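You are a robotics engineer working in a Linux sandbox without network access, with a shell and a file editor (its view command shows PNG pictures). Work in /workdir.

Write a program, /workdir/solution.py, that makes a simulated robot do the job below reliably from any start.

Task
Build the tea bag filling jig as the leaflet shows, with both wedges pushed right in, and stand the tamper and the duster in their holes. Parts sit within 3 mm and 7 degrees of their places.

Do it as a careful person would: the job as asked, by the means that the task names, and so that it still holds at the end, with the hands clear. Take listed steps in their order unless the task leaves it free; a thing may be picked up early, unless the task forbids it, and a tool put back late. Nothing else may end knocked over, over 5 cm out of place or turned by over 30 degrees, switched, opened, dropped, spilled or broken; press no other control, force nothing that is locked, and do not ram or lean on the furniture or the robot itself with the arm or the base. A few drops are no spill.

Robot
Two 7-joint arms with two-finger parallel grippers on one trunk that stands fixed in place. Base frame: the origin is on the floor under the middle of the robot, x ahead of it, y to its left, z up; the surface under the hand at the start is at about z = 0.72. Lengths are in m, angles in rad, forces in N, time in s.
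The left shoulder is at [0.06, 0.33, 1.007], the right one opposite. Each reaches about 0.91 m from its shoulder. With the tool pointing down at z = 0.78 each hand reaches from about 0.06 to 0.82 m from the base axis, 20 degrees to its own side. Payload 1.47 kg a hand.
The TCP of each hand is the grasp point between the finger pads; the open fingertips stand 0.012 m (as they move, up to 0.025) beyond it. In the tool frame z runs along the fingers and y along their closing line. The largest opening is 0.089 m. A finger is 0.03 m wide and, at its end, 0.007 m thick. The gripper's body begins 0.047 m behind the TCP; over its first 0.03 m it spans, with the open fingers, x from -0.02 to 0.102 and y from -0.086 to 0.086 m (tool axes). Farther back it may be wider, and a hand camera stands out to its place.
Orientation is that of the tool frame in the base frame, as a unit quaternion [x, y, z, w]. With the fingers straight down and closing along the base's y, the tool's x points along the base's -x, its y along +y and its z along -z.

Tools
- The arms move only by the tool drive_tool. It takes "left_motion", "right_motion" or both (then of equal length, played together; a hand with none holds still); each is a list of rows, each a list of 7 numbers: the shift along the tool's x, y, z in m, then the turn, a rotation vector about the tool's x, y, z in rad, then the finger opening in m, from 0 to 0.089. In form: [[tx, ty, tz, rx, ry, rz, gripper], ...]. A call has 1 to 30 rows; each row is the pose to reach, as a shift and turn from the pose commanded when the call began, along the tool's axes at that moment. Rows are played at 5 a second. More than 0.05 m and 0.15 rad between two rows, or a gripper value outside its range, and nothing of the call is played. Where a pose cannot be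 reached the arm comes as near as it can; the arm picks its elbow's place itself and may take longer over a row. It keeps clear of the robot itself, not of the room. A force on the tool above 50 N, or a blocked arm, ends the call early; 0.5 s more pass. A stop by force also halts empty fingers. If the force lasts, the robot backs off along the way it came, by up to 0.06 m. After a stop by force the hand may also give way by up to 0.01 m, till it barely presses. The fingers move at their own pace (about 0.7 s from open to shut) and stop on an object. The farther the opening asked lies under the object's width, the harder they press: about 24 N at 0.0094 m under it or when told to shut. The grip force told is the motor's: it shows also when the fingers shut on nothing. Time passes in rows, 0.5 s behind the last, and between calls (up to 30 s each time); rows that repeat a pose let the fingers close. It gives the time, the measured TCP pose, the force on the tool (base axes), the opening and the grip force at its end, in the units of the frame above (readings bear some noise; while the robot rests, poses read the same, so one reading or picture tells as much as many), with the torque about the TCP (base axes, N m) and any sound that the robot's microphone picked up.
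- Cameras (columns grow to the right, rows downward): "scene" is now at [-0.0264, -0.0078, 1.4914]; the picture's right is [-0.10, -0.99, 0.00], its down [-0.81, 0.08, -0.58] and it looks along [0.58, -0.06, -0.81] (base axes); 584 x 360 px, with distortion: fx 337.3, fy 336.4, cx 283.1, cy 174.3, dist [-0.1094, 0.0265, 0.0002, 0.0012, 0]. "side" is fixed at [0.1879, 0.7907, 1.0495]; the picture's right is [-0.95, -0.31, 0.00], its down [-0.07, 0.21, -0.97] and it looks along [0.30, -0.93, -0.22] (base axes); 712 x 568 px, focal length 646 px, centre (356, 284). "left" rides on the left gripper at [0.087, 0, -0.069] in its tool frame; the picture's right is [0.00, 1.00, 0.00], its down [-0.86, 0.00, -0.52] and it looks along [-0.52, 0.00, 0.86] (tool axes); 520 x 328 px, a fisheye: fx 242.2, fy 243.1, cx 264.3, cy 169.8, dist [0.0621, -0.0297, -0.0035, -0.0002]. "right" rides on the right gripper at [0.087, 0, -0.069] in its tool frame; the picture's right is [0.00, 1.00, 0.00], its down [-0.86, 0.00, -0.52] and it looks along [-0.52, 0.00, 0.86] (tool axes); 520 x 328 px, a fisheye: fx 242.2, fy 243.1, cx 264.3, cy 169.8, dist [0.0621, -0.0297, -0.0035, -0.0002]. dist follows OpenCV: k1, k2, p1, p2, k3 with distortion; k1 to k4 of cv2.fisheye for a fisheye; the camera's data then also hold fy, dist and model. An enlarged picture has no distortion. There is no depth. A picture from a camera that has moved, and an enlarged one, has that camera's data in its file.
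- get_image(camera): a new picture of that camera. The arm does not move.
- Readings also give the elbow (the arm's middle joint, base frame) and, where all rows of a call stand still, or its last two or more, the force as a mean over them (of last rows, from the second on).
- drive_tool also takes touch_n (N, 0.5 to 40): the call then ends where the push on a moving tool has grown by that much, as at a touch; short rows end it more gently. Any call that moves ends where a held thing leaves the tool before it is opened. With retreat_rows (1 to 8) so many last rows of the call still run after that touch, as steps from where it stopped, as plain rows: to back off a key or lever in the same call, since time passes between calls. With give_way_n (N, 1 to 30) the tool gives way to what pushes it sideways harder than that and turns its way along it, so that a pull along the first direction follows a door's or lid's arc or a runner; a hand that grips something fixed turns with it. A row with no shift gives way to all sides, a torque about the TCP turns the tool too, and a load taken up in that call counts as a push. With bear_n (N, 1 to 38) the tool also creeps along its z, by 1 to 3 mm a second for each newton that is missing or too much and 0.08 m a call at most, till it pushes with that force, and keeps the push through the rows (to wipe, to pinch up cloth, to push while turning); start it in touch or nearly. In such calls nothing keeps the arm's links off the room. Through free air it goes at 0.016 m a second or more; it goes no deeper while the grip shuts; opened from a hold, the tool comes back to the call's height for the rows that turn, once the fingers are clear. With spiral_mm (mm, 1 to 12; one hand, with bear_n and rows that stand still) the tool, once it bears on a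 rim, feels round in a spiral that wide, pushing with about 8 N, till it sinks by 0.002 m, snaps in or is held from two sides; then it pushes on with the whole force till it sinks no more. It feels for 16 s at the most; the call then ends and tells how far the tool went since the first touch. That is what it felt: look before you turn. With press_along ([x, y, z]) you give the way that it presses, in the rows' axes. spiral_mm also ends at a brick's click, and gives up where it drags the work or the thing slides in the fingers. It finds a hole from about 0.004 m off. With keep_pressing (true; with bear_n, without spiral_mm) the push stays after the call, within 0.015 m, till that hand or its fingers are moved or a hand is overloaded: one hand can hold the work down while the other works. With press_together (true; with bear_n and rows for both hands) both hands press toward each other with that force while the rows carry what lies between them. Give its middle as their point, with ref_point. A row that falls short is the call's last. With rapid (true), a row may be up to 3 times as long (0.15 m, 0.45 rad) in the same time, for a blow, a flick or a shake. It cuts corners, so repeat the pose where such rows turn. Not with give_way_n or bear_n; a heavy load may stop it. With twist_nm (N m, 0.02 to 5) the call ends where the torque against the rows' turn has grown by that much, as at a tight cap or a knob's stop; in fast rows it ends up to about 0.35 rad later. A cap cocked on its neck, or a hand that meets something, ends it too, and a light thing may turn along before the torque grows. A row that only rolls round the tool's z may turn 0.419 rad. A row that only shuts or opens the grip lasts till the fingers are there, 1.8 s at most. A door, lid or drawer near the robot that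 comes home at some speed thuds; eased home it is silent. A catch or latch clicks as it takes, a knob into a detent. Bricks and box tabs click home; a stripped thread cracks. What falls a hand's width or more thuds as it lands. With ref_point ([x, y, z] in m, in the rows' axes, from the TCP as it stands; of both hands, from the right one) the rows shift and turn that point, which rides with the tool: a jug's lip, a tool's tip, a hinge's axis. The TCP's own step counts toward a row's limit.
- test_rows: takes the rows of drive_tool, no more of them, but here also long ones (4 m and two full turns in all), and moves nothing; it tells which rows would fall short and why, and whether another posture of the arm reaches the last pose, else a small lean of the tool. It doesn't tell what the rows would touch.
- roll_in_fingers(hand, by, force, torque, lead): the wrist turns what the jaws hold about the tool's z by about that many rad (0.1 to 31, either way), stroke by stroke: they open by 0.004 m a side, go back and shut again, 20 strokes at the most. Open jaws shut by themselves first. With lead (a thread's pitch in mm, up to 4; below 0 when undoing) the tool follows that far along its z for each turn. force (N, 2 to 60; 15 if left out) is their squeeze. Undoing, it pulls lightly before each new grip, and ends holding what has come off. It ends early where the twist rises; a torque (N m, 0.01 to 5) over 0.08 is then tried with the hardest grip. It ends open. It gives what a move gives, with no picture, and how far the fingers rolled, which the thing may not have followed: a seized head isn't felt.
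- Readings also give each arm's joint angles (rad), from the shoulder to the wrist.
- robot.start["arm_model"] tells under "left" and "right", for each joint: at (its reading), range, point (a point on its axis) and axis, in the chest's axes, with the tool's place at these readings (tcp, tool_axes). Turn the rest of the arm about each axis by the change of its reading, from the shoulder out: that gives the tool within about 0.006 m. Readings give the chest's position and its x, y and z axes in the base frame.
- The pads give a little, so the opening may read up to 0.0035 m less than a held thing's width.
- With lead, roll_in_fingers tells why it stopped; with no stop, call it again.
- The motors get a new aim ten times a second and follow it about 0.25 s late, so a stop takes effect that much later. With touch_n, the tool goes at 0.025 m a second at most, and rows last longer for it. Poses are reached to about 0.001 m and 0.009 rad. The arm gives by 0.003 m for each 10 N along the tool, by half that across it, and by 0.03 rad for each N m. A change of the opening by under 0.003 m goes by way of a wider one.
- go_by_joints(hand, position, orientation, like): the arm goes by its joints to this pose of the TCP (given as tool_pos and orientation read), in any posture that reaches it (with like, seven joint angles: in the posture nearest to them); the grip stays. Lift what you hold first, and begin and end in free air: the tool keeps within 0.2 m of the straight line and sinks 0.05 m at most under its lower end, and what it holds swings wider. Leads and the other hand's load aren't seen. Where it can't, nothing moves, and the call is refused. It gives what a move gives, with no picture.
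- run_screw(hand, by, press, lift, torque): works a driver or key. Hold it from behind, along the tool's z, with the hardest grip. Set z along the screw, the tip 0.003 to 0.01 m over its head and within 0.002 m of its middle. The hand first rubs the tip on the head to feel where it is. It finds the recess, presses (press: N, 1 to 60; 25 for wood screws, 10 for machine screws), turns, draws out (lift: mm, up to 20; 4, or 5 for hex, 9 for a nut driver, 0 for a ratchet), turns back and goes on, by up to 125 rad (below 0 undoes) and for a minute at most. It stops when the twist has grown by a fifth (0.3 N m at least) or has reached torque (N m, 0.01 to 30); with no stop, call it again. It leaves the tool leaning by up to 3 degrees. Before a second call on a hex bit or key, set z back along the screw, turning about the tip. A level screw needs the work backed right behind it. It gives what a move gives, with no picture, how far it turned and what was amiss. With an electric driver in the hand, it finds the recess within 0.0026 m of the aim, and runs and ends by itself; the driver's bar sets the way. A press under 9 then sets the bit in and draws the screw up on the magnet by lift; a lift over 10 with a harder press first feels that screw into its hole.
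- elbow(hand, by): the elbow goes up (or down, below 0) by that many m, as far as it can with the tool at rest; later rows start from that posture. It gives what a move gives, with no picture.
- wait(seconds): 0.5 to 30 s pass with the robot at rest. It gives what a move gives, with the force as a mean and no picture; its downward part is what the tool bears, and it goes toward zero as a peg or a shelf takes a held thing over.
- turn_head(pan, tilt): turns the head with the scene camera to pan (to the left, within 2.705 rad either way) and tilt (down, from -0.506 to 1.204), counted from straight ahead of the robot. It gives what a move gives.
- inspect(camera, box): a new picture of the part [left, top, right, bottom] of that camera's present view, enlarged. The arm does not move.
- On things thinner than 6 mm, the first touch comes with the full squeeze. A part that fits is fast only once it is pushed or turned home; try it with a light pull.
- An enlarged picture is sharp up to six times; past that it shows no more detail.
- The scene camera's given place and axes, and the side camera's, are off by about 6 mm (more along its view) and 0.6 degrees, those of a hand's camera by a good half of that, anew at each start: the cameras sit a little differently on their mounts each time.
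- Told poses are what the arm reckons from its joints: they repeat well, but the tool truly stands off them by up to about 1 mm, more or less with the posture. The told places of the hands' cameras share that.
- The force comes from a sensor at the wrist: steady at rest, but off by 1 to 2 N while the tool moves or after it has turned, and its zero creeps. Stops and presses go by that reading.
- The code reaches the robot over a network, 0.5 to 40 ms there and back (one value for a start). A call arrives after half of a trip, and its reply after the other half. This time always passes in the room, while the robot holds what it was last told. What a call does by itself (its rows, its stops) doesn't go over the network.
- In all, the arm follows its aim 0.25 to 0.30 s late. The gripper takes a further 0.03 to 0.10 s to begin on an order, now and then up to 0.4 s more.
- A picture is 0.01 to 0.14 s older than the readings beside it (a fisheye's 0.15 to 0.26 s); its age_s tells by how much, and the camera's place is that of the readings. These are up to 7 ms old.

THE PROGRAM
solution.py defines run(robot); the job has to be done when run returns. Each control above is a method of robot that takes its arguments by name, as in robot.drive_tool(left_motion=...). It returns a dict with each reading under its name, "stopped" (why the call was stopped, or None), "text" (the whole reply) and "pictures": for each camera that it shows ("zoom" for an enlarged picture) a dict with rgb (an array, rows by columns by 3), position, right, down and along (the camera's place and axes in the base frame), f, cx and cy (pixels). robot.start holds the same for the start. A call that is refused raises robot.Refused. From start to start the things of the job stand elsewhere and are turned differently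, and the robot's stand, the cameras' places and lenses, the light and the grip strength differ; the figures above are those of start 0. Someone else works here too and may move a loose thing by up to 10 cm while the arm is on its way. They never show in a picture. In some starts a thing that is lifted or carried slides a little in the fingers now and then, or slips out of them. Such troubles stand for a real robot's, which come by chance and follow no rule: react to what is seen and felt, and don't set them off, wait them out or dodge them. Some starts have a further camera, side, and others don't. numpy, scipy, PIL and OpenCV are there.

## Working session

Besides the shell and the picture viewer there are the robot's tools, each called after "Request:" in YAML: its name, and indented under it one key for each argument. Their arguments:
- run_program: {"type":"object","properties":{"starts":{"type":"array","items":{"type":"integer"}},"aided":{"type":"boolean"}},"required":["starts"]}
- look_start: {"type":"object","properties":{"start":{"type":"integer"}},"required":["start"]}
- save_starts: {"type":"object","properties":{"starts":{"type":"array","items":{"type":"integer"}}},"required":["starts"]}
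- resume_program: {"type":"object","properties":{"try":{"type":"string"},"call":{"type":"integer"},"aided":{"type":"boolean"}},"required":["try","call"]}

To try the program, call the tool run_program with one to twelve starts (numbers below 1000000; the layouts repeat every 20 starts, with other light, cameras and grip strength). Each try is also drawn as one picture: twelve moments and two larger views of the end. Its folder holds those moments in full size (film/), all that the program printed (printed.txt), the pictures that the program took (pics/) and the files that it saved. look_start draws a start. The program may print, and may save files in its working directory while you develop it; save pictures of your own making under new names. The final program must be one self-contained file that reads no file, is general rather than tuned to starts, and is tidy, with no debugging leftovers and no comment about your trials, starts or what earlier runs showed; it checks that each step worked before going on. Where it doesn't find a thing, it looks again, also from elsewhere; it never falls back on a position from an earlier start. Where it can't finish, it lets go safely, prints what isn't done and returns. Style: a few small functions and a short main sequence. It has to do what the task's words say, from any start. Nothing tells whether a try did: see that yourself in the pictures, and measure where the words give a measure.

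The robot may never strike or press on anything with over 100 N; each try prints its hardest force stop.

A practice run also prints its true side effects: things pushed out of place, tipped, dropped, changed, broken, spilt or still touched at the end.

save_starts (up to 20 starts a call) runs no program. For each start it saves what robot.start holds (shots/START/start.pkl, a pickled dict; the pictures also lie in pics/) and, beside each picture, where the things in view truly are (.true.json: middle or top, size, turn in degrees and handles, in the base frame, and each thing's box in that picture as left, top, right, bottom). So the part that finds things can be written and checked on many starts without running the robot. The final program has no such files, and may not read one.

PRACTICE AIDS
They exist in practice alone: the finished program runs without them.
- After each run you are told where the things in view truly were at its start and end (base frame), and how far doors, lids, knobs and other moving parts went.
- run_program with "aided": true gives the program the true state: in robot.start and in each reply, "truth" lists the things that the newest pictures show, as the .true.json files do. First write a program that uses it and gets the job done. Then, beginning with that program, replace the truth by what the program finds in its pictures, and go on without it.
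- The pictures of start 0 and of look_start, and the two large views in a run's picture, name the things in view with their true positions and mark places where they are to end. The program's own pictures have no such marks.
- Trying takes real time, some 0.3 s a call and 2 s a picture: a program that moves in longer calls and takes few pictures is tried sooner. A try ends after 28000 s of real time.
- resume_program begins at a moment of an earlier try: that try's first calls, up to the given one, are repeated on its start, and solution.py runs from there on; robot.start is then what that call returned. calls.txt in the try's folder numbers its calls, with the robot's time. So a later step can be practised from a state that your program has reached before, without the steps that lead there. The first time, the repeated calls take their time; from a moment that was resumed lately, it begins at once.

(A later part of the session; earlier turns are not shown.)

```bash
cd /workdir; cat src/a_shapes.py src/b_vision.py
```

```text
"""Build the tea bag filling jig.

The parts are found by matching their shapes to enlarged pictures.  Each is gripped where the hand
has room both at the part and at its seat, lined up with the seat in one picture of the hand's own
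camera, set in by touch, and looked at again before the next one is fetched.
"""
from copy import copy
from dataclasses import dataclass, replace
from functools import cached_property, lru_cache
from itertools import product

import cv2
import numpy as np
from scipy.optimize import least_squares
from scipy.spatial import ConvexHull
from scipy.spatial.transform import Rotation

MM = 0.001
DEG = np.pi / 180
X, Y, Z = np.eye(3)


class Trouble(Exception):
    """A step did not work."""


def attempt(step, *arguments):
    """Run a step and tell whether it worked."""
    try:
        step(*arguments)
    except Trouble as trouble:
        print(f"Setback: {trouble}.")
        log("SETBACK", trouble)  #dev
        return False
    return True


# ---------------------------------------------------------------- poses (4 x 4 matrices)

def frame(shift=(0, 0, 0), turn=(0, 0, 0)):
    pose = np.eye(4)
    pose[:3, :3], pose[:3, 3] = Rotation.from_rotvec(turn).as_matrix(), shift
    return pose


def poses_of(turns, shifts):
    poses = np.tile(np.eye(4), (len(turns), 1, 1))
    poses[:, :3, :3], poses[:, :3, 3] = turns, shifts
    return poses


def inverse(pose):
    return np.linalg.inv(pose)


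def carry(pose, points):
    """Points moved by a pose, or by each of a list of poses."""
    if pose.ndim == 3:
        return points @ pose[:, :3, :3].transpose(0, 2, 1) + pose[:, None, :3, 3]
    return points @ pose[:3, :3].T + pose[:3, 3]


def shifted(pose, shift):
    return frame(shift) @ pose


def turn_of(pose):
    return Rotation.from_matrix(pose[..., :3, :3]).as_rotvec()


def unit(vectors):
    return vectors / (np.linalg.norm(vectors, axis=-1, keepdims=True) + 1e-12)


# ---------------------------------------------------------------- shapes (sizes in mm)

def oblong(length, width, z, x=0, y=0, radius=0):
    """Corners of a level rectangle, rounded by the radius."""
    angles = np.linspace(0, np.pi / 2, 4 if radius else 1)
    return np.array([[x + sx * (length / 2 - radius) + radius * np.cos(a + k * np.pi / 2),
                      y + sy * (width / 2 - radius) + radius * np.sin(a + k * np.pi / 2), z]
                     for k, (sx, sy) in enumerate([(1, 1), (-1, 1), (-1, -1), (1, -1)]) for a in angles])


def oval(length, width, z, x=0, y=0):
    a = np.arange(32) * np.pi / 16
    return np.c_[x + 0.5015 * length * np.cos(a), y + 0.5015 * width * np.sin(a), np.full(32, z)]


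def block(xs, ys, zs):
    return np.array([[x, y, z] for x in xs for y in ys for z in zs], float)


def lathed(*profile):
    return np.vstack([oval(diameter, diameter, z) for diameter, z in profile])


def eased(length, width, height, radius, ease, x=0):
    """A box with rounded corners whose top and bottom edges are eased."""
    levels = [(0, ease), (0.3 * ease, 0.3 * ease), (ease, 0)]
    levels += [(height - z, inset) for z, inset in levels]
    return np.vstack([oblong(length - 2 * i, width - 2 * i, z, x, 0, max(radius - i, 0.01)) for z, i in levels])


class Shape:
    """Convex pieces, with points along their edges and along marks (rims of holes) on their faces."""

    def __init__(self, pieces, marks=(), step=2.0):
        self.pieces, self.marks = pieces, marks
        hulls = [ConvexHull(piece * MM) for piece in pieces]
        self.solids = [np.unique(hull.equations.round(7), axis=0) for hull in hulls]
        self.facets = np.vstack([hull.points[hull.simplices] for hull in hulls])
        self.corners = np.vstack([hull.points[hull.vertices] for hull in hulls])
        rows = []
        for hull, solid in zip(hulls, self.solids):
            edges = self.sample(self.hull_edges(hull), step * MM)
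            others = [other for other in self.solids if other is not solid]
            rows.append(edges[np.all([outside(o, edges[:, :3]) > 5e-5 for o in others] + [edges[:, 12] > 0], axis=0)])
        for rim, normal in marks:
            rows.append(self.sample([(a, b, normal, normal) for a, b in zip(rim * MM, np.roll(rim * MM, 1, 0))],
                                    step * MM))
        rows = np.vstack(rows)
        self.points, self.tangents, self.left, self.right = np.split(rows[:, :12], 4, axis=1)
        self.lengths = rows[:, 12]
        bend = np.sum(self.left * self.right, axis=1)
        self.sharp = (bend < 0.4) | (bend > 0.99999)
        self.skin = np.vstack([self.corners, self.points])
        self.skin = self.skin[np.unique((self.skin / (1.5 * step * MM)).round(), axis=0, return_index=True)[1]]
        self.low, self.high = self.corners.min(0), self.corners.max(0)
        self.middle, self.radius = (self.low + self.high) / 2, np.linalg.norm(self.high - self.low) / 2

    @staticmethod
    def hull_edges(hull):
        normals = hull.equations[:, :3]
        return [(*hull.points[np.delete(hull.simplices[i], k)], normals[i], normals[j])
                for i, around in enumerate(hull.neighbors) for k, j in enumerate(around)
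                if j > i and normals[i] @ normals[j] < 0.9999]

    @staticmethod
    def sample(edges, step):
        rows = []
        for a, b, left, right in edges:
            length = np.linalg.norm(b - a)
            count = max(1, round(length / step))
            rows += [[*(a + (b - a) * (k + 0.5) / count), *((b - a) / length), *left, *right, length / count]
                     for k in range(count) if length > 0.2 * MM]
        return np.array(rows)

    def shown(self, eyes, index=slice(None)):
        """Which edge points form an outline or a crease for each eye (given in the shape's frame)."""
        left, right = (eyes @ side[index].T > np.sum(self.points[index] * side[index], axis=1)
                       for side in (self.left, self.right))
        return (left != right) | (left & self.sharp[index])

    def exits(self, points, eye, share=1.0):
        """How far along the way from each point to the eye it leaves the shape; 0 if it meets none within the share."""
        exits, rays = np.zeros(len(points)), eye - points
        near = np.linalg.norm(np.cross(self.middle - points, unit(rays)), axis=1) < self.radius
        for solid in self.solids:
            start, slope = points[near] @ solid[:, :3].T + solid[:, 3] + 0.1 * MM, rays[near] @ solid[:, :3].T + 1e-12
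            enter = np.where(slope < 0, -start / slope, 0).max(axis=1)
            leave = np.where(slope > 0, -start / slope, 1).min(axis=1)
            exits[near] = np.maximum(exits[near], leave * (np.maximum(enter, 0) < np.minimum(leave, share)))
        return exits

    def gaps(self, points, limit):
        """How far each point lies from the shape, up to the limit; below 0 inside it."""
        gaps, margin = np.full(points.shape[:-1], float(limit)), max(limit, 0)
        near = np.all((points > self.low - margin) & (points < self.high + margin), axis=-1)
        if near.any():
            gaps[near] = np.minimum(limit, np.min([outside(solid, points[near]) for solid in self.solids], axis=0))
        return gaps

    @cached_property
    def dots(self):
        """Points about a centimetre apart all over the surface."""
        shares = np.array([(i, j, 16 - i - j) for i in range(17) for j in range(17 - i)]) / 16
        dots = np.vstack([self.corners, *(shares @ self.facets)])
        return dots[np.unique((dots / 0.012).round(), axis=0, return_index=True)[1]]


def joined(bodies):
    """Several shapes, each with its pose, as one shape."""
    pieces, marks = [], []
    for shape, pose in bodies:
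        pieces += [carry(pose, piece * MM) / MM for piece in shape.pieces]
        marks += [(carry(pose, rim * MM) / MM, pose[:3, :3] @ normal) for rim, normal in shape.marks]
    return Shape(pieces, marks)


def outside(solid, points):
    return (points @ solid[:, :3].T + solid[:, 3]).max(axis=1)


def hidden(bodies, points, eye, share=1.0):
    """For which points one of the bodies lies on the way to the eye."""
    exits = [shape.exits(carry(inverse(pose), points), carry(inverse(pose), eye), share) for shape, pose in bodies]
    return np.any(np.reshape(exits, (len(bodies), len(points))), axis=0)


ROW_X, TOOL_X = 20, -35                      # rows of seats across the base, from its middle
POCKETS_Y, POSTS_Y, TOOLS_Y = (-93, -31, 31, 93), (-140, 140), {"tamper": 50, "duster": -50}
BASE_TOP, FLOOR, SHOULDER, BAR_THICK, COLLAR = 24, 8, 95, 12, 43

SHAPES = {
    "base": Shape([block((-55, 55), (-162, 162), (0, BASE_TOP))],
                  [(oblong(35.4, 51.4, BASE_TOP, ROW_X, y), Z) for y in POCKETS_Y]
                  + [(oblong(41.2, 15.2, BASE_TOP, ROW_X, y), Z) for y in POSTS_Y]
                  + [(oval(d, d, BASE_TOP, TOOL_X, y), Z) for d, y in zip((15.6, 19.6), TOOLS_Y.values())], step=3),
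    "holder": Shape([eased(50, 34, 50.2, 5, 0.8), np.vstack([oval(41.2, 26.7, z) for z in (40, 73.8)])],
                    [(oval(39.4, 24.9, 73.8), Z), (oblong(43, 29, 50.2, radius=2), Z)]),
    "upright": Shape([np.vstack([oblong(12, 36, 0), oblong(14, 40, 1.5), oblong(14, 40, SHOULDER)]),
                      np.vstack([oblong(14, 26, SHOULDER), oblong(14, 26, 125.2), oblong(12.4, 22, 127)])],
                     [(oblong(10.4, 11, side * 7, 112.4)[:, ::-1], side * X) for side in (-1, 1)]),
    "bar": Shape([block((-175, 175), (-27, 27), (0, BAR_THICK))],
                 [(rim, side * Z) for z, side in ((BAR_THICK, 1), (0, -1)) for rim in
                  [oval(17.6, 17.6, z, y) for y in POCKETS_Y] + [oblong(15.2, 27.2, z, y) for y in POSTS_Y]], step=3),
    "wedge": Shape([eased(18, 18, 18, 1, 1, 10.5),
                    np.vstack([block((-12.5, 2), (-5, 5), (0, 9.5)), block((-19.5,), (-3, 3), (0, 6))])], step=1),
    "funnel": Shape([lathed((13, 0), (16, 2), (16, COLLAR)), lathed((26, COLLAR), (26, 45)),
                     lathed((26, 45), (52, 63), (52, 75))], [(oval(49, 49, 75), Z)]),
    "tamper": Shape([lathed((11, 0), (14, 2), (14, 70)), lathed((14, 70), (22, 76), (22, 90), (14, 95))]),
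    "funnel rack": Shape([block((-62.5, 62.5), (-62.5, 62.5), (0, 30))],
                         [(oval(17.2, 17.2, 30, x, y), Z) for x in (-42, 42) for y in (-42, 42)], step=3),
    "tool rack": Shape([block((-29, 29), (-108, 108), (0, 24))],
                       [(oblong(41.2, 15.2, 24, 0, y), Z) for y in (85, 30)]
                       + [(oval(d, d, 24, 0, y), Z) for d, y in ((15.6, -25), (19.6, -80))], step=3),
    "duster": Shape([lathed((15, 0), (18, 2), (18, 58), (17.4, 70)), lathed((16, 70), (21, 91), (14, 97))],
                    [(oval(18, 18, 58)[k:k + 2], unit(oval(18, 18, 0)[k])) for k in range(31)]),
}


def fingertip(gap):
    """How far the fingertips stand beyond the TCP at this opening."""
    return np.interp(gap, np.array([0, 15, 30, 40, 55, 70, 89]) * MM, np.array([24.3, 25, 25, 24, 21.7, 18.3, 12]) * MM)


@lru_cache(None)
def hand_shape(gap_mm):
    """The gripper with its camera and the wrist behind it, in the tool frame."""
    half, tip = gap_mm / 2, fingertip(gap_mm * MM) / MM
    knuckle_y, knuckle_z = (np.interp(gap_mm, [0, 30, 55, 89], v) for v in ([52, 66, 76, 87], [-40, -47, -55, -70]))
    finger = [block((-16, 16), (half, half + 6.6), (tip - 41, tip)),
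              block((-9, 9), (half + 6, half + 13.3), (tip - 41, tip - 9)),
              np.vstack([block((-14, 14), (half + 2, half + 16), (tip - 41,)),
                         block((-14, 14), (half / 2 + 5, half + 22), (tip - 68,))]),
              np.vstack([block((-8, 8), (half + 16,), (tip - 42,)), block((-8, 8), (45,), (knuckle_z - 26,)),
                         block((-8, 8), (knuckle_y,), (knuckle_z - 4, knuckle_z + 4))])]
    body = [np.vstack([block((-22, 22), (-51, 51), (-47,)), block((-36, 36), (-52, 52), (-125,)),
                       oval(80, 90, -160)]),
            lathed((84, -160), (84, -215)), block((-59, -30), (-20, 20), (-120, -81)),
            np.vstack([block((x,), (-14, 14), (z,)) for x, z in ((73, -77), (95, -65), (107, -87), (85, -99))]),
            np.vstack([block((30,), (-6, 6), (-130, -116)), block((82,), (-6, 6), (-97, -83))])]
    return Shape(finger + [piece * (1, -1, 1) for piece in finger] + body, step=3)


# ---------------------------------------------------------------- matching shapes to pictures

class View:
    """An enlarged (undistorted) picture, its camera's pose, and a mask of where the robot is not in the way."""

    def __init__(self, picture, mount):
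        self.told = np.eye(4)
        self.told[:3] = np.column_stack([picture[key] for key in ("right", "down", "along", "position")])
        self.told[:3, :3] = Rotation.from_matrix(self.told[:3, :3]).as_matrix()
        self.pose = self.told @ mount
        self.f, self.centre = picture["f"], np.array([picture["cx"], picture["cy"]]) - 0.5
        self.rgb, self.size = picture["rgb"], np.array(picture["rgb"].shape[1::-1])
        self.free, self.filtered = np.ones(self.size[::-1], bool), {}
        tints = np.log((self.smooth[::4, ::4, 0] + 6) / (self.smooth[::4, ::4, 2] + 6))
        self.cast = np.clip(np.percentile(tints, 30), -0.25, 0.25)

    @property
    def smooth(self):
        if "smooth" not in self.filtered:
            self.filtered["smooth"] = cv2.GaussianBlur(self.rgb.astype(np.float32), (0, 0), 0.8)
        return self.filtered["smooth"]

    def mask(self, hands, balls):
        """Leave out what the hands' shapes and the balls round the arms' links hide."""
        cells = np.stack(np.meshgrid(*(np.arange(2, n, 4) for n in self.size)), axis=-1)
        rays = unit(np.c_[cells.reshape(-1, 2) - self.centre, np.full(cells.size // 2, self.f)]) @ self.told[:3, :3].T
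        eye = self.told[:3, 3]
        along = np.maximum(rays @ (balls - eye).T, 0)
        covered = np.any(np.sum((balls - eye) ** 2, axis=1) - along ** 2 < LINK_RADIUS ** 2, axis=1)
        covered |= hidden(hands, eye + 1.5 * rays, eye, 0.99)
        covered = cv2.dilate(covered.reshape(cells.shape[:2]).astype(np.uint8), np.ones((3, 3)))
        self.free = cv2.resize(covered, self.size.tolist(), interpolation=cv2.INTER_NEAREST) == 0
        return self

    def project(self, points):
        local = (points - self.pose[:3, 3]) @ self.pose[:3, :3]
        return self.f * local[..., :2] / np.maximum(local[..., 2:], 0.01) + self.centre

    def inside(self, pixels, border=3):
        kept = np.clip(pixels, border, self.size - 1 - border)
        return np.all(kept == pixels, axis=-1) & self.free[kept[..., 1].astype(int), kept[..., 0].astype(int)]

    def scale(self, point):
        """Pixels per metre at the point."""
        return self.f / max((point - self.pose[:3, 3]) @ self.pose[:3, 2], 0.05)

    def field(self, blur):
        """The direction of the picture's edges as a doubled angle, about 1 long on a clear edge."""
        if blur not in self.filtered:
            image = cv2.GaussianBlur(np.sqrt(self.rgb, dtype=np.float32), (0, 0), max(0.9, 0.6 * blur))
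            gx, gy = (cv2.Sobel(image, cv2.CV_32F, *order, scale=1 / 8) for order in ((1, 0), (0, 1)))
            xx, yy, xy = (cv2.GaussianBlur(a.sum(axis=2), (0, 0), 0.7 * blur) for a in (gx * gx, gy * gy, gx * gy))
            faint = (0.13 / max(1.0, 0.6 * blur)) ** 2
            self.filtered[blur] = np.dstack([xx - yy, 2 * xy]) / (xx + yy + faint)[..., None]
        return self.filtered[blur]

    def shows(self, points, blockers):
        return self.inside(self.project(points)) & ~hidden(blockers, points, self.pose[:3, 3])

    def visible(self, shape, pose, blockers=()):
        """Indices of the shape's edge points that this view shows."""
        index = np.flatnonzero(shape.shown(carry(inverse(pose), self.pose[:3, 3])))
        return index[self.shows(carry(pose, shape.points[index]), [(shape, pose), *blockers])]

    def trace(self, points, tangents):
        """Pixels of edge points, the edges' normals there, and how far they are foreshortened."""
        pixels = self.project(points)
        along = self.project(points + tangents * MM) - pixels
        return pixels, unit(along[..., ::-1] * (1, -1)), np.linalg.norm(along, axis=-1)


def lookup(image, pixels):
    flat = pixels.reshape(-1, 2).astype(np.float32)
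    grid = np.resize(flat, (len(flat) // 1000 + 1, 1000, 2))
    values = cv2.remap(image, grid, None, cv2.INTER_LINEAR, borderMode=cv2.BORDER_REPLICATE)
    return values.reshape(grid.shape[0] * 1000, -1)[:len(flat)].reshape(*pixels.shape[:-1], -1)


def agreement(view, points, tangents, blur):
    """How well the picture's edges run along the given ones, and the weight of each point."""
    pixels, normals, stretch = view.trace(points, tangents)
    field = lookup(view.field(blur), pixels)
    nx, ny = normals[..., 0], normals[..., 1]
    return field[..., 0] * (nx * nx - ny * ny) + field[..., 1] * 2 * nx * ny, stretch * view.inside(pixels)


def scores(shape, poses, views, slack, thin=1):
    """For many poses at once: how well the shape's edges match the views, within about the slack."""
    total, seen = np.zeros(len(poses)), np.zeros(len(poses))
    middles = carry(poses, shape.middle[None])[:, 0]
    chosen = np.arange(0, len(shape.points), thin * max(1, int(slack / MM / 1.5)))
    for view in views:
        pixels, scale = view.project(middles), view.scale(middles.mean(axis=0))
        near = np.flatnonzero(np.all(np.abs(pixels - view.size / 2) < view.size / 2 + shape.radius * scale, axis=1))
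        for batch in np.array_split(near, len(near) // 1000 + 1) if len(near) else ():
            turns, places = poses[batch, :3, :3], poses[batch, :3, 3]
            which, index = np.nonzero(shape.shown(np.einsum("nij,ni->nj", turns, view.pose[:3, 3] - places), chosen))
            points, tangents = (np.einsum("nij,nj->ni", turns[which], a[chosen[index]])
                                for a in (shape.points, shape.tangents))
            match, weight = agreement(view, points + places[which], tangents, max(1, round(0.6 * slack * scale)))
            weight = weight * shape.lengths[chosen[index]]
            count, inside, length, fitting = (np.bincount(which, w, len(batch)) + 1e-12
                                              for w in (None, weight > 0, weight, weight * match))
            total[batch] += inside / count * fitting / length * (inside > 0.5)
            seen[batch] += inside / count
    return total / np.maximum(seen, 0.8)


def shortlist(shape, poses, views, slack):
    """The more promising poses, with their scores."""
    if len(poses) > 1500:
        poses = poses[np.argsort(-scores(shape, poses, views, slack, thin=5))[:1500]]
    return poses, scores(shape, poses, views, slack) if len(poses) else np.zeros(0)


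def warmth(views, points):
    """How much redder than blue the points look in each view, against the view's palest parts; nan if unseen."""
    found = []
    for view in views:
        pixels = view.project(points)
        colour = lookup(view.smooth, pixels) + 6
        found.append(np.where(view.inside(pixels), np.log(colour[..., 0] / colour[..., 2]) - view.cast, np.nan))
    return np.array(found)


def edge_offsets(view, pixels, normals, reach):
    """How far along each normal the nearest clear edge lies (pixels), and how clear it is."""
    steps = np.arange(-np.ceil(2 * reach) - 3, np.ceil(2 * reach) + 4) / 2
    line = pixels[:, None] + steps[:, None] * normals[:, None]
    along = (normals[:, ::-1] * (1, -1))[:, None]
    profile = sum(lookup(view.smooth, line + k * along) for k in (-1.2, 0, 1.2)) / 3
    slope = np.linalg.norm(profile[:, 2:] - profile[:, :-2], axis=2) / np.sqrt(profile[:, 1:-1].mean(axis=2) + 10)
    before, middle, after = slope[:, :-2], slope[:, 1:-1], slope[:, 2:]
    clear = np.where((middle >= before) & (middle > after), middle ** 2 / (middle ** 2 + 0.5 ** 2), 0)
    best = np.argmax(clear * middle ** 0.3 * np.exp(-(steps[2:-2] / reach) ** 2), axis=1)
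    before, middle, after, clear = (a[np.arange(len(best)), best] for a in (before, middle, after, clear))
    fraction = np.clip((before - after) / (2 * np.minimum(before - 2 * middle + after, -1e-9)), -0.5, 0.5)
    return steps[2:-2][best] + fraction / 2, clear


@dataclass
class Match:
    pose: np.ndarray
    quality: float          # share of the visible edges that the pictures bear out
    seen: float             # share of the outline that is in view


def spread_of(shifts, turns):
    """A spread from three shifts in mm and three turns in degrees."""
    return np.r_[np.array(shifts) * MM, np.array(turns) * DEG]


def fit(shape, guess, views, spread, blockers=(), reach=3 * MM, axes=None, prior=None):
    """Draw a pose onto the edges of the views.

    spread gives how far the shape may lie from the prior (the guess, if there is none): three shifts
    and three turns, along and about the given axes (by default the base frame's, at the shape's origin).
    """
    prior = guess if prior is None else prior
    axes = frame(prior[:3, 3]) if axes is None else axes
    local = inverse(axes) @ prior

    def posed(change):
        return axes @ frame(change[:3], change[3:]) @ local

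    first = inverse(axes) @ guess @ inverse(local)
    change, stiffness = np.r_[first[:3, 3], turn_of(first)], np.diag(1 / np.square(spread))
    for round_, width in enumerate(reach * np.array([1, 0.8, 0.6, 0.45, 0.3, 0.2, 0.12, 0.1, 0.1])):
        pose, nudged = posed(change), [posed(change + 1e-5 * e) for e in np.eye(6)]
        if round_ % 4 == 0:
            indices = [view.visible(shape, pose, blockers) for view in views]
        normal, pull, found, length = stiffness.copy(), -stiffness @ change, 0.0, 1e-9
        for view, index in zip(views, indices):
            if len(index) < 5:
                continue
            points = carry(pose, shape.points[index])
            pixels, normals, stretch = view.trace(points, shape.tangents[index] @ pose[:3, :3].T)
            window = max(1.5, width * view.scale(points.mean(axis=0)))
            offsets, clear = edge_offsets(view, pixels, normals, window)
            slopes = np.column_stack([np.sum((view.project(carry(p, shape.points[index])) - pixels) * normals, axis=1)
                                      for p in nudged]) / 1e-5
            span = stretch * shape.lengths[index] / MM
            weight = span * clear / (1 + (2.5 * offsets / window) ** 2) ** 2 / 8
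            normal += slopes.T * weight @ slopes
            pull += slopes.T @ (weight * offsets)
            found += np.sum(span * np.minimum(1, 2 * clear) * (np.abs(offsets) < 0.75 * window))
            length += span.sum()
        change = change + np.linalg.solve(normal, pull)
    pose = posed(change)
    seen = [shape.lengths[index].sum() / shape.lengths[shape.shown(carry(inverse(pose), view.pose[:3, 3]))].sum()
            for view, index in zip(views, indices)]
    return Match(pose, found / length, max(seen))


def grid_round(pose, axes, spread, radius, most):
    """At most so many poses that cover twice the spread round a pose (the first of them), and their spacing."""
    for step in 1.5 * MM * 1.15 ** np.arange(40):
        steps = step * np.repeat((1, 1 / radius), 3)
        counts = (2 * np.array(spread) / steps).astype(int)
        if np.prod(2 * counts + 1) <= most:
            break
    grid = steps * list(product(*(sorted(range(-count, count + 1), key=abs) for count in counts)))
    changes = poses_of(Rotation.from_rotvec(grid[:, 3:]).as_matrix(), grid[:, :3])
    return axes @ changes @ inverse(axes) @ pose, step


def search(shape, guess, views, spread, blockers=(), axes=None, most=1500):
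    """Like fit, but it also starts from the most promising poses round the guess, and takes the best."""
    axes = frame(carry(guess, shape.middle)) if axes is None else axes
    poses, step = grid_round(guess, axes, spread, shape.radius, most)
    box = block(*np.c_[shape.low, shape.high])
    marks, boxes, matches, index = scores(shape, poses, views, step), carry(poses, box), [], 0
    while len(matches) < 5 and marks[index] > -1:
        matches.append(fit(shape, poses[index], views, spread, blockers, max(2 * MM, 1.3 * step), axes, guess))
        for pose in (poses[index], matches[-1].pose):
            marks[np.abs(boxes - carry(pose, box)).max(axis=(1, 2)) < 0.9 * step] = -1
        index = marks.argmax()
    return max(matches, key=lambda match: match.quality + 0.02 * (match is matches[0]))
```

```bash
cd /workdir; cat src/c_arm.py src/d_plan.py src/e_hand.py
```

```text
# ---------------------------------------------------------------- the arms' joints

LINK_RADIUS = 0.05


class Joints:
    """Kinematics of one arm, for many postures at once; solutions leave the third joint as it is."""

    def __init__(self, model, chest):
        self.points, self.axes = np.array(model["point"]) + chest, unit(np.array(model["axis"]))
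        self.zero, self.limits = np.array(model["at"]), np.array(model["range"])
        self.tool = np.eye(4)
        self.tool[:3] = np.column_stack([*model["tool_axes"], np.array(model["tcp"]) + chest])
        self.side = np.sign(self.points[0, 1])

    def forward(self, angles):
        """Tool poses, and the points and directions of the joints' axes."""
        pose, points, axes = np.tile(np.eye(4), (len(angles), 1, 1)), [], []
        for point, axis, turn in zip(self.points, self.axes, (angles - self.zero).T):
            points.append(pose[:, :3, :3] @ point + pose[:, :3, 3])
            axes.append(pose[:, :3, :3] @ axis)
            turns = Rotation.from_rotvec(turn[:, None] * axis).as_matrix()
            pose = pose @ poses_of(turns, point - turns @ point)
        return pose @ self.tool, np.stack(points, 1), np.stack(axes, 1)

    def seeds(self, poses):
        """Rough angles for the poses, with the elbow upright."""
        angles = np.tile([0, 0, 0, 1.6, 0, 1.4, 0.0], (len(poses), 1))
        out = poses[:, :3, 3] - 0.2 * poses[:, :3, 2] - self.points[0]
        angles[:, 0] = -self.side * np.arctan2(out[:, 1], out[:, 0])
        now, _, axes = self.forward(angles)
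        angles[:, 6] = np.arctan2(np.sum(np.cross(now[:, :3, 1], poses[:, :3, 1]) * axes[:, 6], axis=1),
                                  np.sum(now[:, :3, 1] * poses[:, :3, 1], axis=1))
        return angles

    def solve(self, poses, seed=None):
        """Joint angles for the poses, and how awkward each is (infinite where it is out of reach)."""
        angles, free = self.seeds(poses) if seed is None else np.tile(seed, (len(poses), 1)), [0, 1, 3, 4, 5, 6]
        for _ in range(22):
            now, points, axes = self.forward(angles)
            error = np.c_[poses[:, :3, 3] - now[:, :3, 3], 0.3 * turn_of(poses @ inverse(now))]
            slopes = np.concatenate([np.cross(axes, now[:, None, :3, 3] - points), 0.3 * axes], axis=2)[:, free]
            step = np.linalg.solve(slopes @ slopes.transpose(0, 2, 1) + 2e-4 * np.eye(6), slopes @ error[..., None])
            angles[:, free] += step[..., 0] * np.minimum(1, 0.35 / (np.abs(step).max(axis=1) + 1e-9))
        angles[:, 6] = (angles[:, 6] + np.pi) % (2 * np.pi) - np.pi
        room = np.minimum(angles - self.limits[:, 0], self.limits[:, 1] - angles)
        slack = np.c_[room[:, 6] - 0.15, room[:, 3] - 0.1, angles[:, 3] - 0.75, angles[:, 5] - 0.2,
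                      1.9 - np.abs(angles[:, 4])]
        reached = (np.linalg.norm(error, axis=1) < 2 * MM) & (slack.min(axis=1) > 0)
        awkward = np.sum(np.maximum(0, 1 - slack / 0.4) ** 2, axis=1) + 2 * np.maximum(0, angles[:, 0] - 0.6)
        return angles, np.where(reached, awkward, np.inf)

    def balls(self, angles):
        """Centres of balls of radius LINK_RADIUS that cover the links."""
        _, points, axes = self.forward(angles)
        shoulder, elbow, wrist, flange = (points[:, k] for k in (1, 3, 4, 6))
        bend = wrist + axes[:, 4] * np.sum((elbow - wrist) * axes[:, 4], axis=1, keepdims=True)
        centres = [a + (b - a) * t for a, b in ((shoulder, elbow), (bend, wrist)) for t in np.linspace(0.1, 1, 6)]
        above = axes[:, 6] * np.sum((wrist - flange) * axes[:, 6], axis=1, keepdims=True)
        centres += [elbow + 0.085 * self.side * axes[:, 3], bend + 0.04 * self.side * axes[:, 3],
                    wrist - 0.05 * self.side * axes[:, 5], flange + 0.6 * above, flange + 1.1 * above]
        return np.stack(centres, 1)

# ---------------------------------------------------------------- room for the hand

@dataclass(eq=False)
class Thing:
    kind: str
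    pose: np.ndarray

    @property
    def body(self):
        return SHAPES[self.kind], self.pose

    @property
    def middle(self):
        return carry(self.pose, SHAPES[self.kind].middle)


TABLE_Z = 0.72
TABLE_X, TABLE_Y = (-250, 85), (-460, 440)                 # the working area round the base, in mm
SURROUNDINGS = Shape([block((-900, 600), (-585, -485), (-100, 900)),                       # the wall
                      np.vstack([block((85, 270), (-455, -20), (0,)), block((232, 270), (-455, -20), (275,))]),
                      np.vstack([block((90, 270), (5, 435), (0,)), block((120, 270), (5, 435), (273,))])], step=6)
UNSURVEYED = Shape([block(TABLE_X, TABLE_Y, (0, 150))], step=20)
PARKED = {side: Shape([block((-200, 370), (side * 265, side * 530), (960, 1500))], step=20) for side in (-1, 1)}


def clearance(shape, pose, bodies, limit):
    """The least gap between a shape and the bodies, up to the limit."""
    for other, place in bodies:
        into = inverse(place) @ pose
        middle = carry(into, shape.middle)
        if np.linalg.norm(middle - np.clip(middle, other.low, other.high)) < shape.radius + limit:
            limit = other.gaps(carry(into, shape.skin), limit).min()
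            limit = shape.gaps(carry(inverse(into), other.skin), limit).min()
    return limit


def least_gaps(points, bodies, limit):
    """For each set of points, the least gap to the bodies, up to the limit."""
    low, high = points.reshape(-1, 3).min(axis=0), points.reshape(-1, 3).max(axis=0)
    gaps = np.full(len(points), limit)
    for shape, pose in bodies:
        middle = carry(pose, shape.middle)
        if np.linalg.norm(middle - np.clip(middle, low, high)) < shape.radius + limit:
            gaps = np.minimum(gaps, shape.gaps(carry(inverse(pose), points), limit).min(axis=1))
    return gaps


def link_room(joints, angles, walls):
    """For each posture, the least gap between the arm's links and the walls."""
    return least_gaps(joints.balls(angles), walls, 0.05 + LINK_RADIUS) - LINK_RADIUS


def lowest(shape, pose):
    return carry(pose, shape.corners)[:, 2].min()


@dataclass(eq=False)
class Grip:
    tool: np.ndarray        # the tool's pose in the part's frame
    width: float
    cost: float

    def hand(self, slack):
        return hand_shape(round(min(self.width + slack, 0.089) / MM))


# For each part: the closing axis, the width, a point between the pads, how far the fingertips' corners go past
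# that point lengthwise and sideways (all in mm), and a cost that ranks the grips.
HOLDS = {
    "holder": [(Y, 34, (0, 0, 38), 11, 16, 0), (Y, 34, (0, 0, 43), 7, 16, 0.4), (X, 50, (0, 0, 38), 11, 15, 0.3),
               (X, 50, (0, 0, 43), 7, 15, 0.7), (Y, 34, (0, 0, 25), 5, 8, 1.5), (X, 50, (0, 0, 25), 5, 6, 1.5)],
    "upright": [(X, 14, (0, 0, 104), 14, 16, 0), (X, 14, (0, 0, 116), 10, 16, 0.4), (Y, 26, (0, 0, 113), 12, 16, 0.2),
                (Y, 40, (0, 0, 86), 10, 16, 0.3), (Y, 40, (0, 0, 72), 20, 5, 1), (Y, 40, (0, 0, 45), 20, 5, 1.5),
                (X, 14, (0, 0, 45), 20, 12, 1.5)],
    "bar": [(Y, 54, (x, 0, 6), 4, 16, abs(x) / 25) for x in (*range(-45, 46, 15), -170, -120, 120, 170)],
    "wedge": [(across, 18, (10.5, 0, 9), 6.5, 6.5, abs(across[2])) for across in (Y, -Y, Z, -Z)],
    "funnel": [(Y, 52, (0, 0, 69), 14, 16, 0), (Y, 16, (0, 0, 22), 14, 8, 1.5)],
    "tamper": [(Y, 22, (0, 0, 83), 12, 16, 0), (Y, 22, (0, 0, 83), 22, 8.5, 0.7), (Y, 14, (0, 0, 42), 16, 6, 1.5)],
    "duster": [(Y, 20, (0, 0, 72), 12, 16, 0), (Y, 18, (0, 0, 40), 16, 6.5, 0.7)],
}
# The parts in the leaflet's order, and how far each goes into its seat.
DEPTHS = {"holder": 16 * MM, "upright": 16 * MM, "bar": 32 * MM, "wedge": 21 * MM, "funnel": COLLAR * MM,
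          "tamper": 16 * MM, "duster": 16 * MM}
LIFTING_COST = 3                             # a grip that costs more is only good for sliding a part
SPINS = {"holder": 2, "upright": 2, "bar": 2, "wedge": 1, "funnel": 24, "tamper": 24, "duster": 24}


def contact(shape, grip):
    """How far up from near the fingertips both pads bear on the part."""
    pad = block(np.arange(-14, 15), (0,), np.arange(-38, -1)) * MM + Z * fingertip(grip.width)
    faces = [carry(grip.tool, pad + Y * side * (grip.width / 2 - 0.2 * MM)) for side in (-1, 1)]
    touching = pad[np.all(shape.gaps(np.array(faces), MM) < 0, axis=0)]
    return pad[:, 2].max() - touching[:, 2].min() if len(touching) > 15 else 0


@lru_cache(None)
def grips(kind):
    """All ways to hold a part: each hold with the fingers leaning about the closing axis."""
    found, shape = [], SHAPES[kind]
    for (across, width, point, deep, wide, cost), side in product(HOLDS[kind], (1, -1)):
        level, down = np.eye(4), -X if across[2] else -Z
        level[:3] = np.column_stack([np.cross(across, down), across, down, np.array(point) * MM])
        for lean in np.arange(0, 181, 10) * DEG:
            cos, sin = np.cos(lean), np.sin(lean)
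            tip = np.array([side * (wide - 16 * abs(cos)), 0, np.sign(cos) * (deep - 16 * sin)]) * MM
            grip = Grip(level @ frame(tip, Y * side * lean) @ frame(-Z * fingertip(width * MM)), width * MM, cost)
            room = clearance(grip.hand(8 * MM), grip.tool, [(shape, np.eye(4))], 0.01)
            if room > 3 * MM and contact(shape, grip) > 2.5 * MM:
                found.append(grip)
    return found


def spins(kind):
    """The turns about its own axis that leave a part looking the same."""
    return np.array([frame(turn=Z * 2 * np.pi * k / SPINS[kind]) for k in range(SPINS[kind])])


@dataclass
class Stance:
    """A hand's pose at a part, the part's matching pose, the spare opening of the fingers and the wrist's angle."""
    tool: np.ndarray
    part: np.ndarray
    slack: float
    wrist: float
    cost: float


class Site:
    """The stances that one hand can take at one pose of a part, worked out as they are asked for."""

    def __init__(self, joints, kind, pose, bodies, walls, table, fetching):
        self.joints, self.bodies, self.walls = joints, bodies + walls, walls
        hover = DEPTHS[kind] + 0.01
        self.rise, self.slacks, self.wanted = (0.08, (0.016, 0.009), 0.012) if fetching else (hover + 0.04, (0.006,), 0.006)
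        self.eye_height = 0.07 if fetching else hover
        dots = carry(shifted(pose, Z * hover * (not fetching)), SHAPES[kind].dots)
        self.watched = dots[np.argsort(dots[:, 2])[::1 + len(dots) // 16]]
        self.parts, self.radius, self.known = pose @ spins(kind), SHAPES[kind].radius, {}
        self.tools = np.array([self.parts @ grip.tool for grip in grips(kind)])
        lean = np.arccos(np.clip(-self.tools[..., 2, 2], -1, 1))
        lows = np.array([carry(tools, grip.hand(0).corners)[..., 2].min(axis=1) for tools, grip in zip(self.tools, grips(kind))])
        tried = (lean < 66 * DEG) & (np.abs(self.tools[..., 2, 1]) < 0.7) & (lows > table + 1.4 * MM)
        self.costs, self.angles = np.full(lean.shape, np.inf), np.zeros((*lean.shape, 7))
        if tried.any():
            self.angles[tried], low = joints.solve(self.tools[tried])
            above, high = joints.solve(shifted(self.tools[tried], Z * self.rise))
            high[np.abs(above - self.angles[tried]).max(axis=1) > 1] = np.inf
            self.costs[tried] = 0.6 * low + 0.3 * high + (lean[tried] / (35 * DEG)) ** 2

    def best(self, index, grip, wrist=None):
        """The cheapest stance with a grip; turning the wrist away from the given angle costs extra."""
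        best, costs = Stance(None, None, 0, 0, np.inf), self.costs[index]
        if wrist is not None:
            costs = costs + 5 * self.radius * np.abs(self.angles[index, :, 6] - wrist)
        for k in np.argsort(costs):
            for extra, slack in enumerate(self.slacks):
                cost = costs[k] + 0.6 * extra
                if cost < best.cost:
                    if (index, k, slack) not in self.known:
                        self.known[index, k, slack] = self.crowding(grip, slack, self.tools[index, k], self.angles[index, k])
                    cost += self.known[index, k, slack]
                if cost < best.cost:
                    best = Stance(self.tools[index, k], self.parts[k], slack, self.angles[index, k, 6], cost)
        return best

    def crowding(self, grip, slack, tool, angles):
        """A cost for how near the hand and the arm come to things on the way down, and for what these hide."""
        room = min(self.wanted, link_room(self.joints, angles[None], self.walls)[0] - 5 * MM)
        for rise in np.array([0, 0.2, 0.45, 1]) * self.rise:
            room = clearance(grip.hand(slack), shifted(tool, Z * rise), self.bodies, room)
            if room < 0.2 * self.wanted:
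                return np.inf
        eye = (tool @ LENS)[:3, 3] + Z * self.eye_height
        near = [(shape, pose) for shape, pose in self.bodies
                if np.linalg.norm(carry(pose, shape.middle) - self.watched[-1]) < shape.radius + 0.1]
        return 4 * (1 - room / self.wanted) ** 2 + 4 * hidden(near, self.watched, eye).mean() ** 2


def best_transfer(kind, source, target, lifting):
    """The cheapest grip that suits both sites: cost, grip and the two stances."""
    best = (np.inf, None, None, None)
    floor = np.array([grip.cost for grip in grips(kind)]) + source.costs.min(axis=1) + target.costs.min(axis=1)
    for index in np.argsort(floor):
        if floor[index] >= best[0]:
            break
        grip = grips(kind)[index]
        if lifting and grip.cost > LIFTING_COST:
            continue
        down = target.best(index, grip)
        up = source.best(index, grip, down.wrist) if np.isfinite(down.cost) else down
        if grip.cost + up.cost + down.cost < best[0]:
            best = (grip.cost + up.cost + down.cost, grip, up, down)
    return best


@lru_cache(None)
def seats(kind):
    """Where the parts of a kind belong, in the base's frame."""
    bar_top, across = FLOOR + SHOULDER + BAR_THICK, Z * np.pi / 2
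    places = {"holder": [((ROW_X, y, FLOOR), across) for y in POCKETS_Y],
              "upright": [((ROW_X, y, FLOOR), across) for y in POSTS_Y],
              "bar": [((ROW_X, 0, FLOOR + SHOULDER), across)],
              "wedge": [((ROW_X, y + np.sign(y) * 5.5, bar_top), np.sign(y) * across) for y in POSTS_Y],
              "funnel": [((ROW_X, y, bar_top - COLLAR), 0 * Z) for y in POCKETS_Y],
              **{tool: [((TOOL_X, y, FLOOR), 0 * Z)] for tool, y in TOOLS_Y.items()}}
    return [frame(np.array(place) * MM, turn) for place, turn in places.get(kind, ())]


def sits(kind, pose, seat):
    """Whether a part is in its seat; a wedge counts once its tip has entered the tenon."""
    change, middle = inverse(seat) @ pose, SHAPES[kind].middle
    shift = carry(change, middle) - middle
    if kind == "wedge":
        shift[0] -= np.clip(shift[0], 0, 13.5 * MM)
    turn = np.abs(turn_of(change @ spins(kind))[:, 2]).min() * (SPINS[kind] <= 2)
    return np.linalg.norm(shift) < 3.5 * MM and change[2, 2] > np.cos(6 * DEG) and turn < 9 * DEG


# The ways in which a part can lie besides standing: the direction in the part that then points down.
FALLEN = {"holder": (X, Y, Z), "upright": (X, Y), "wedge": (X, Y, -Y, Z), "funnel": ((61, 0, -18), Z),
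          "tamper": ((74, 0, -4),), "duster": (X,)}


@lru_cache(None)
def rests(kind):
    """The poses in which a part can rest on the plane z = 0, with its middle over the origin; standing first."""
    found = []
    for down in unit(np.array([-Z, *FALLEN.get(kind, ())])):
        pose = frame(turn=np.arccos(-down[2]) * (unit(np.cross(down, -Z)) if abs(down[2]) < 0.99 else Y))
        found.append(shifted(pose, -np.r_[carry(pose, SHAPES[kind].middle)[:2], lowest(SHAPES[kind], pose)]))
    return found


# ---------------------------------------------------------------- driving a hand

POINTING_DOWN = frame(turn=Y * np.pi)
LENS = frame((0.087, 0, -0.069), Y * -0.544) @ frame(turn=Z * np.pi / 2)      # a hand's camera in its tool frame
WIDE_OPEN = 0.089


class Hand:
    """One arm with its gripper and camera.  aim is the commanded pose; grasp is the load's pose in the tool."""

    def __init__(self, robot, name, readings):
        self.robot, self.name, self.readings = robot, name, readings
        self.joints = Joints(robot.start["arm_model"][name], np.array(robot.start["chest position"]))
        self.side = int(self.joints.side)
        self.aim, self.opening = self.pose, WIDE_OPEN
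        self.load = self.grasp = self.grip = None
        self.parked = False

    def reading(self, name):
        return np.array(self.readings[f"{self.name}_{name}"], float)

    @property
    def pose(self):
        return frame(self.reading("tool_pos"), Rotation.from_quat(self.reading("orientation")).as_rotvec())

    @property
    def load_pose(self):
        return self.pose @ self.grasp

    @property
    def shape(self):
        return hand_shape(int(np.clip(round(self.reading("finger_gap") / MM), 0, 89)))

    @property
    def holding(self):
        return self.load is not None and self.reading("finger_gap") > self.opening + 2 * MM

    def placing(self, pose, shift=(0, 0, 0)):
        """The tool's pose that brings the load to a pose, shifted."""
        return shifted(pose, shift) @ inverse(self.grasp)

    def call(self, control, aim=None, **arguments):
        """Use one of the robot's controls; tells why it stopped early, if it did."""
        reply = getattr(self.robot, control)(**arguments)
        self.readings.update(reply)
        self.aim = self.pose if reply["stopped"] else self.aim if aim is None else aim
        return reply["stopped"]

    def move(self, *targets, speed=0.12, **options):
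        """Go straight to a pose, or to several in turn."""
        steps = [np.zeros(6)]
        for target in targets:
            change = inverse(self.aim) @ target
            step = np.r_[change[:3, 3], turn_of(change)]
            count = max(np.linalg.norm((step - steps[-1])[:3]) / speed / 0.2, np.linalg.norm((step - steps[-1])[3:]) / 0.08)
            steps += list(np.linspace(steps[-1], step, 1 + int(np.clip(np.ceil(count), 1, 30 // len(targets))))[1:])
        rows = [[*step.tolist(), self.opening] for step in steps[1:]]
        return self.call("drive_tool", targets[-1], **{f"{self.name}_motion": rows}, **options)

    def rise(self, height, **options):
        return self.move(shifted(self.aim, Z * height), **options)

    def steer(self, *targets, **options):
        """Move so that the measured pose, rather than the commanded one, comes to the targets."""
        lag = inverse(self.pose) @ self.aim
        return self.move(*(target @ lag for target in targets), **options)

    def swing(self, target, angles):
        """Go to a pose by the joints or, where that is refused, along the same path by rows."""
        try:
            return self.call("go_by_joints", target, hand=self.name, position=target[:3, 3].tolist(), like=angles.tolist(),
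                             orientation=Rotation.from_matrix(target[:3, :3]).as_quat().tolist())
        except self.robot.Refused:
            path = self.joints.forward(np.linspace(self.reading("joint angles"), angles, 13))[0]
            stops = (self.move(*poses, speed=0.15) for poses in np.split(path[1:], 4))
            return next(filter(None, stops), None) or self.move(target)

    def rest(self, seconds=0.5):
        self.call("wait", seconds=seconds)

    def set_fingers(self, opening):
        self.opening = float(np.clip(opening, 0, WIDE_OPEN))
        self.call("drive_tool", **{f"{self.name}_motion": [[0, 0, 0, 0, 0, 0, self.opening]] * 3})
```

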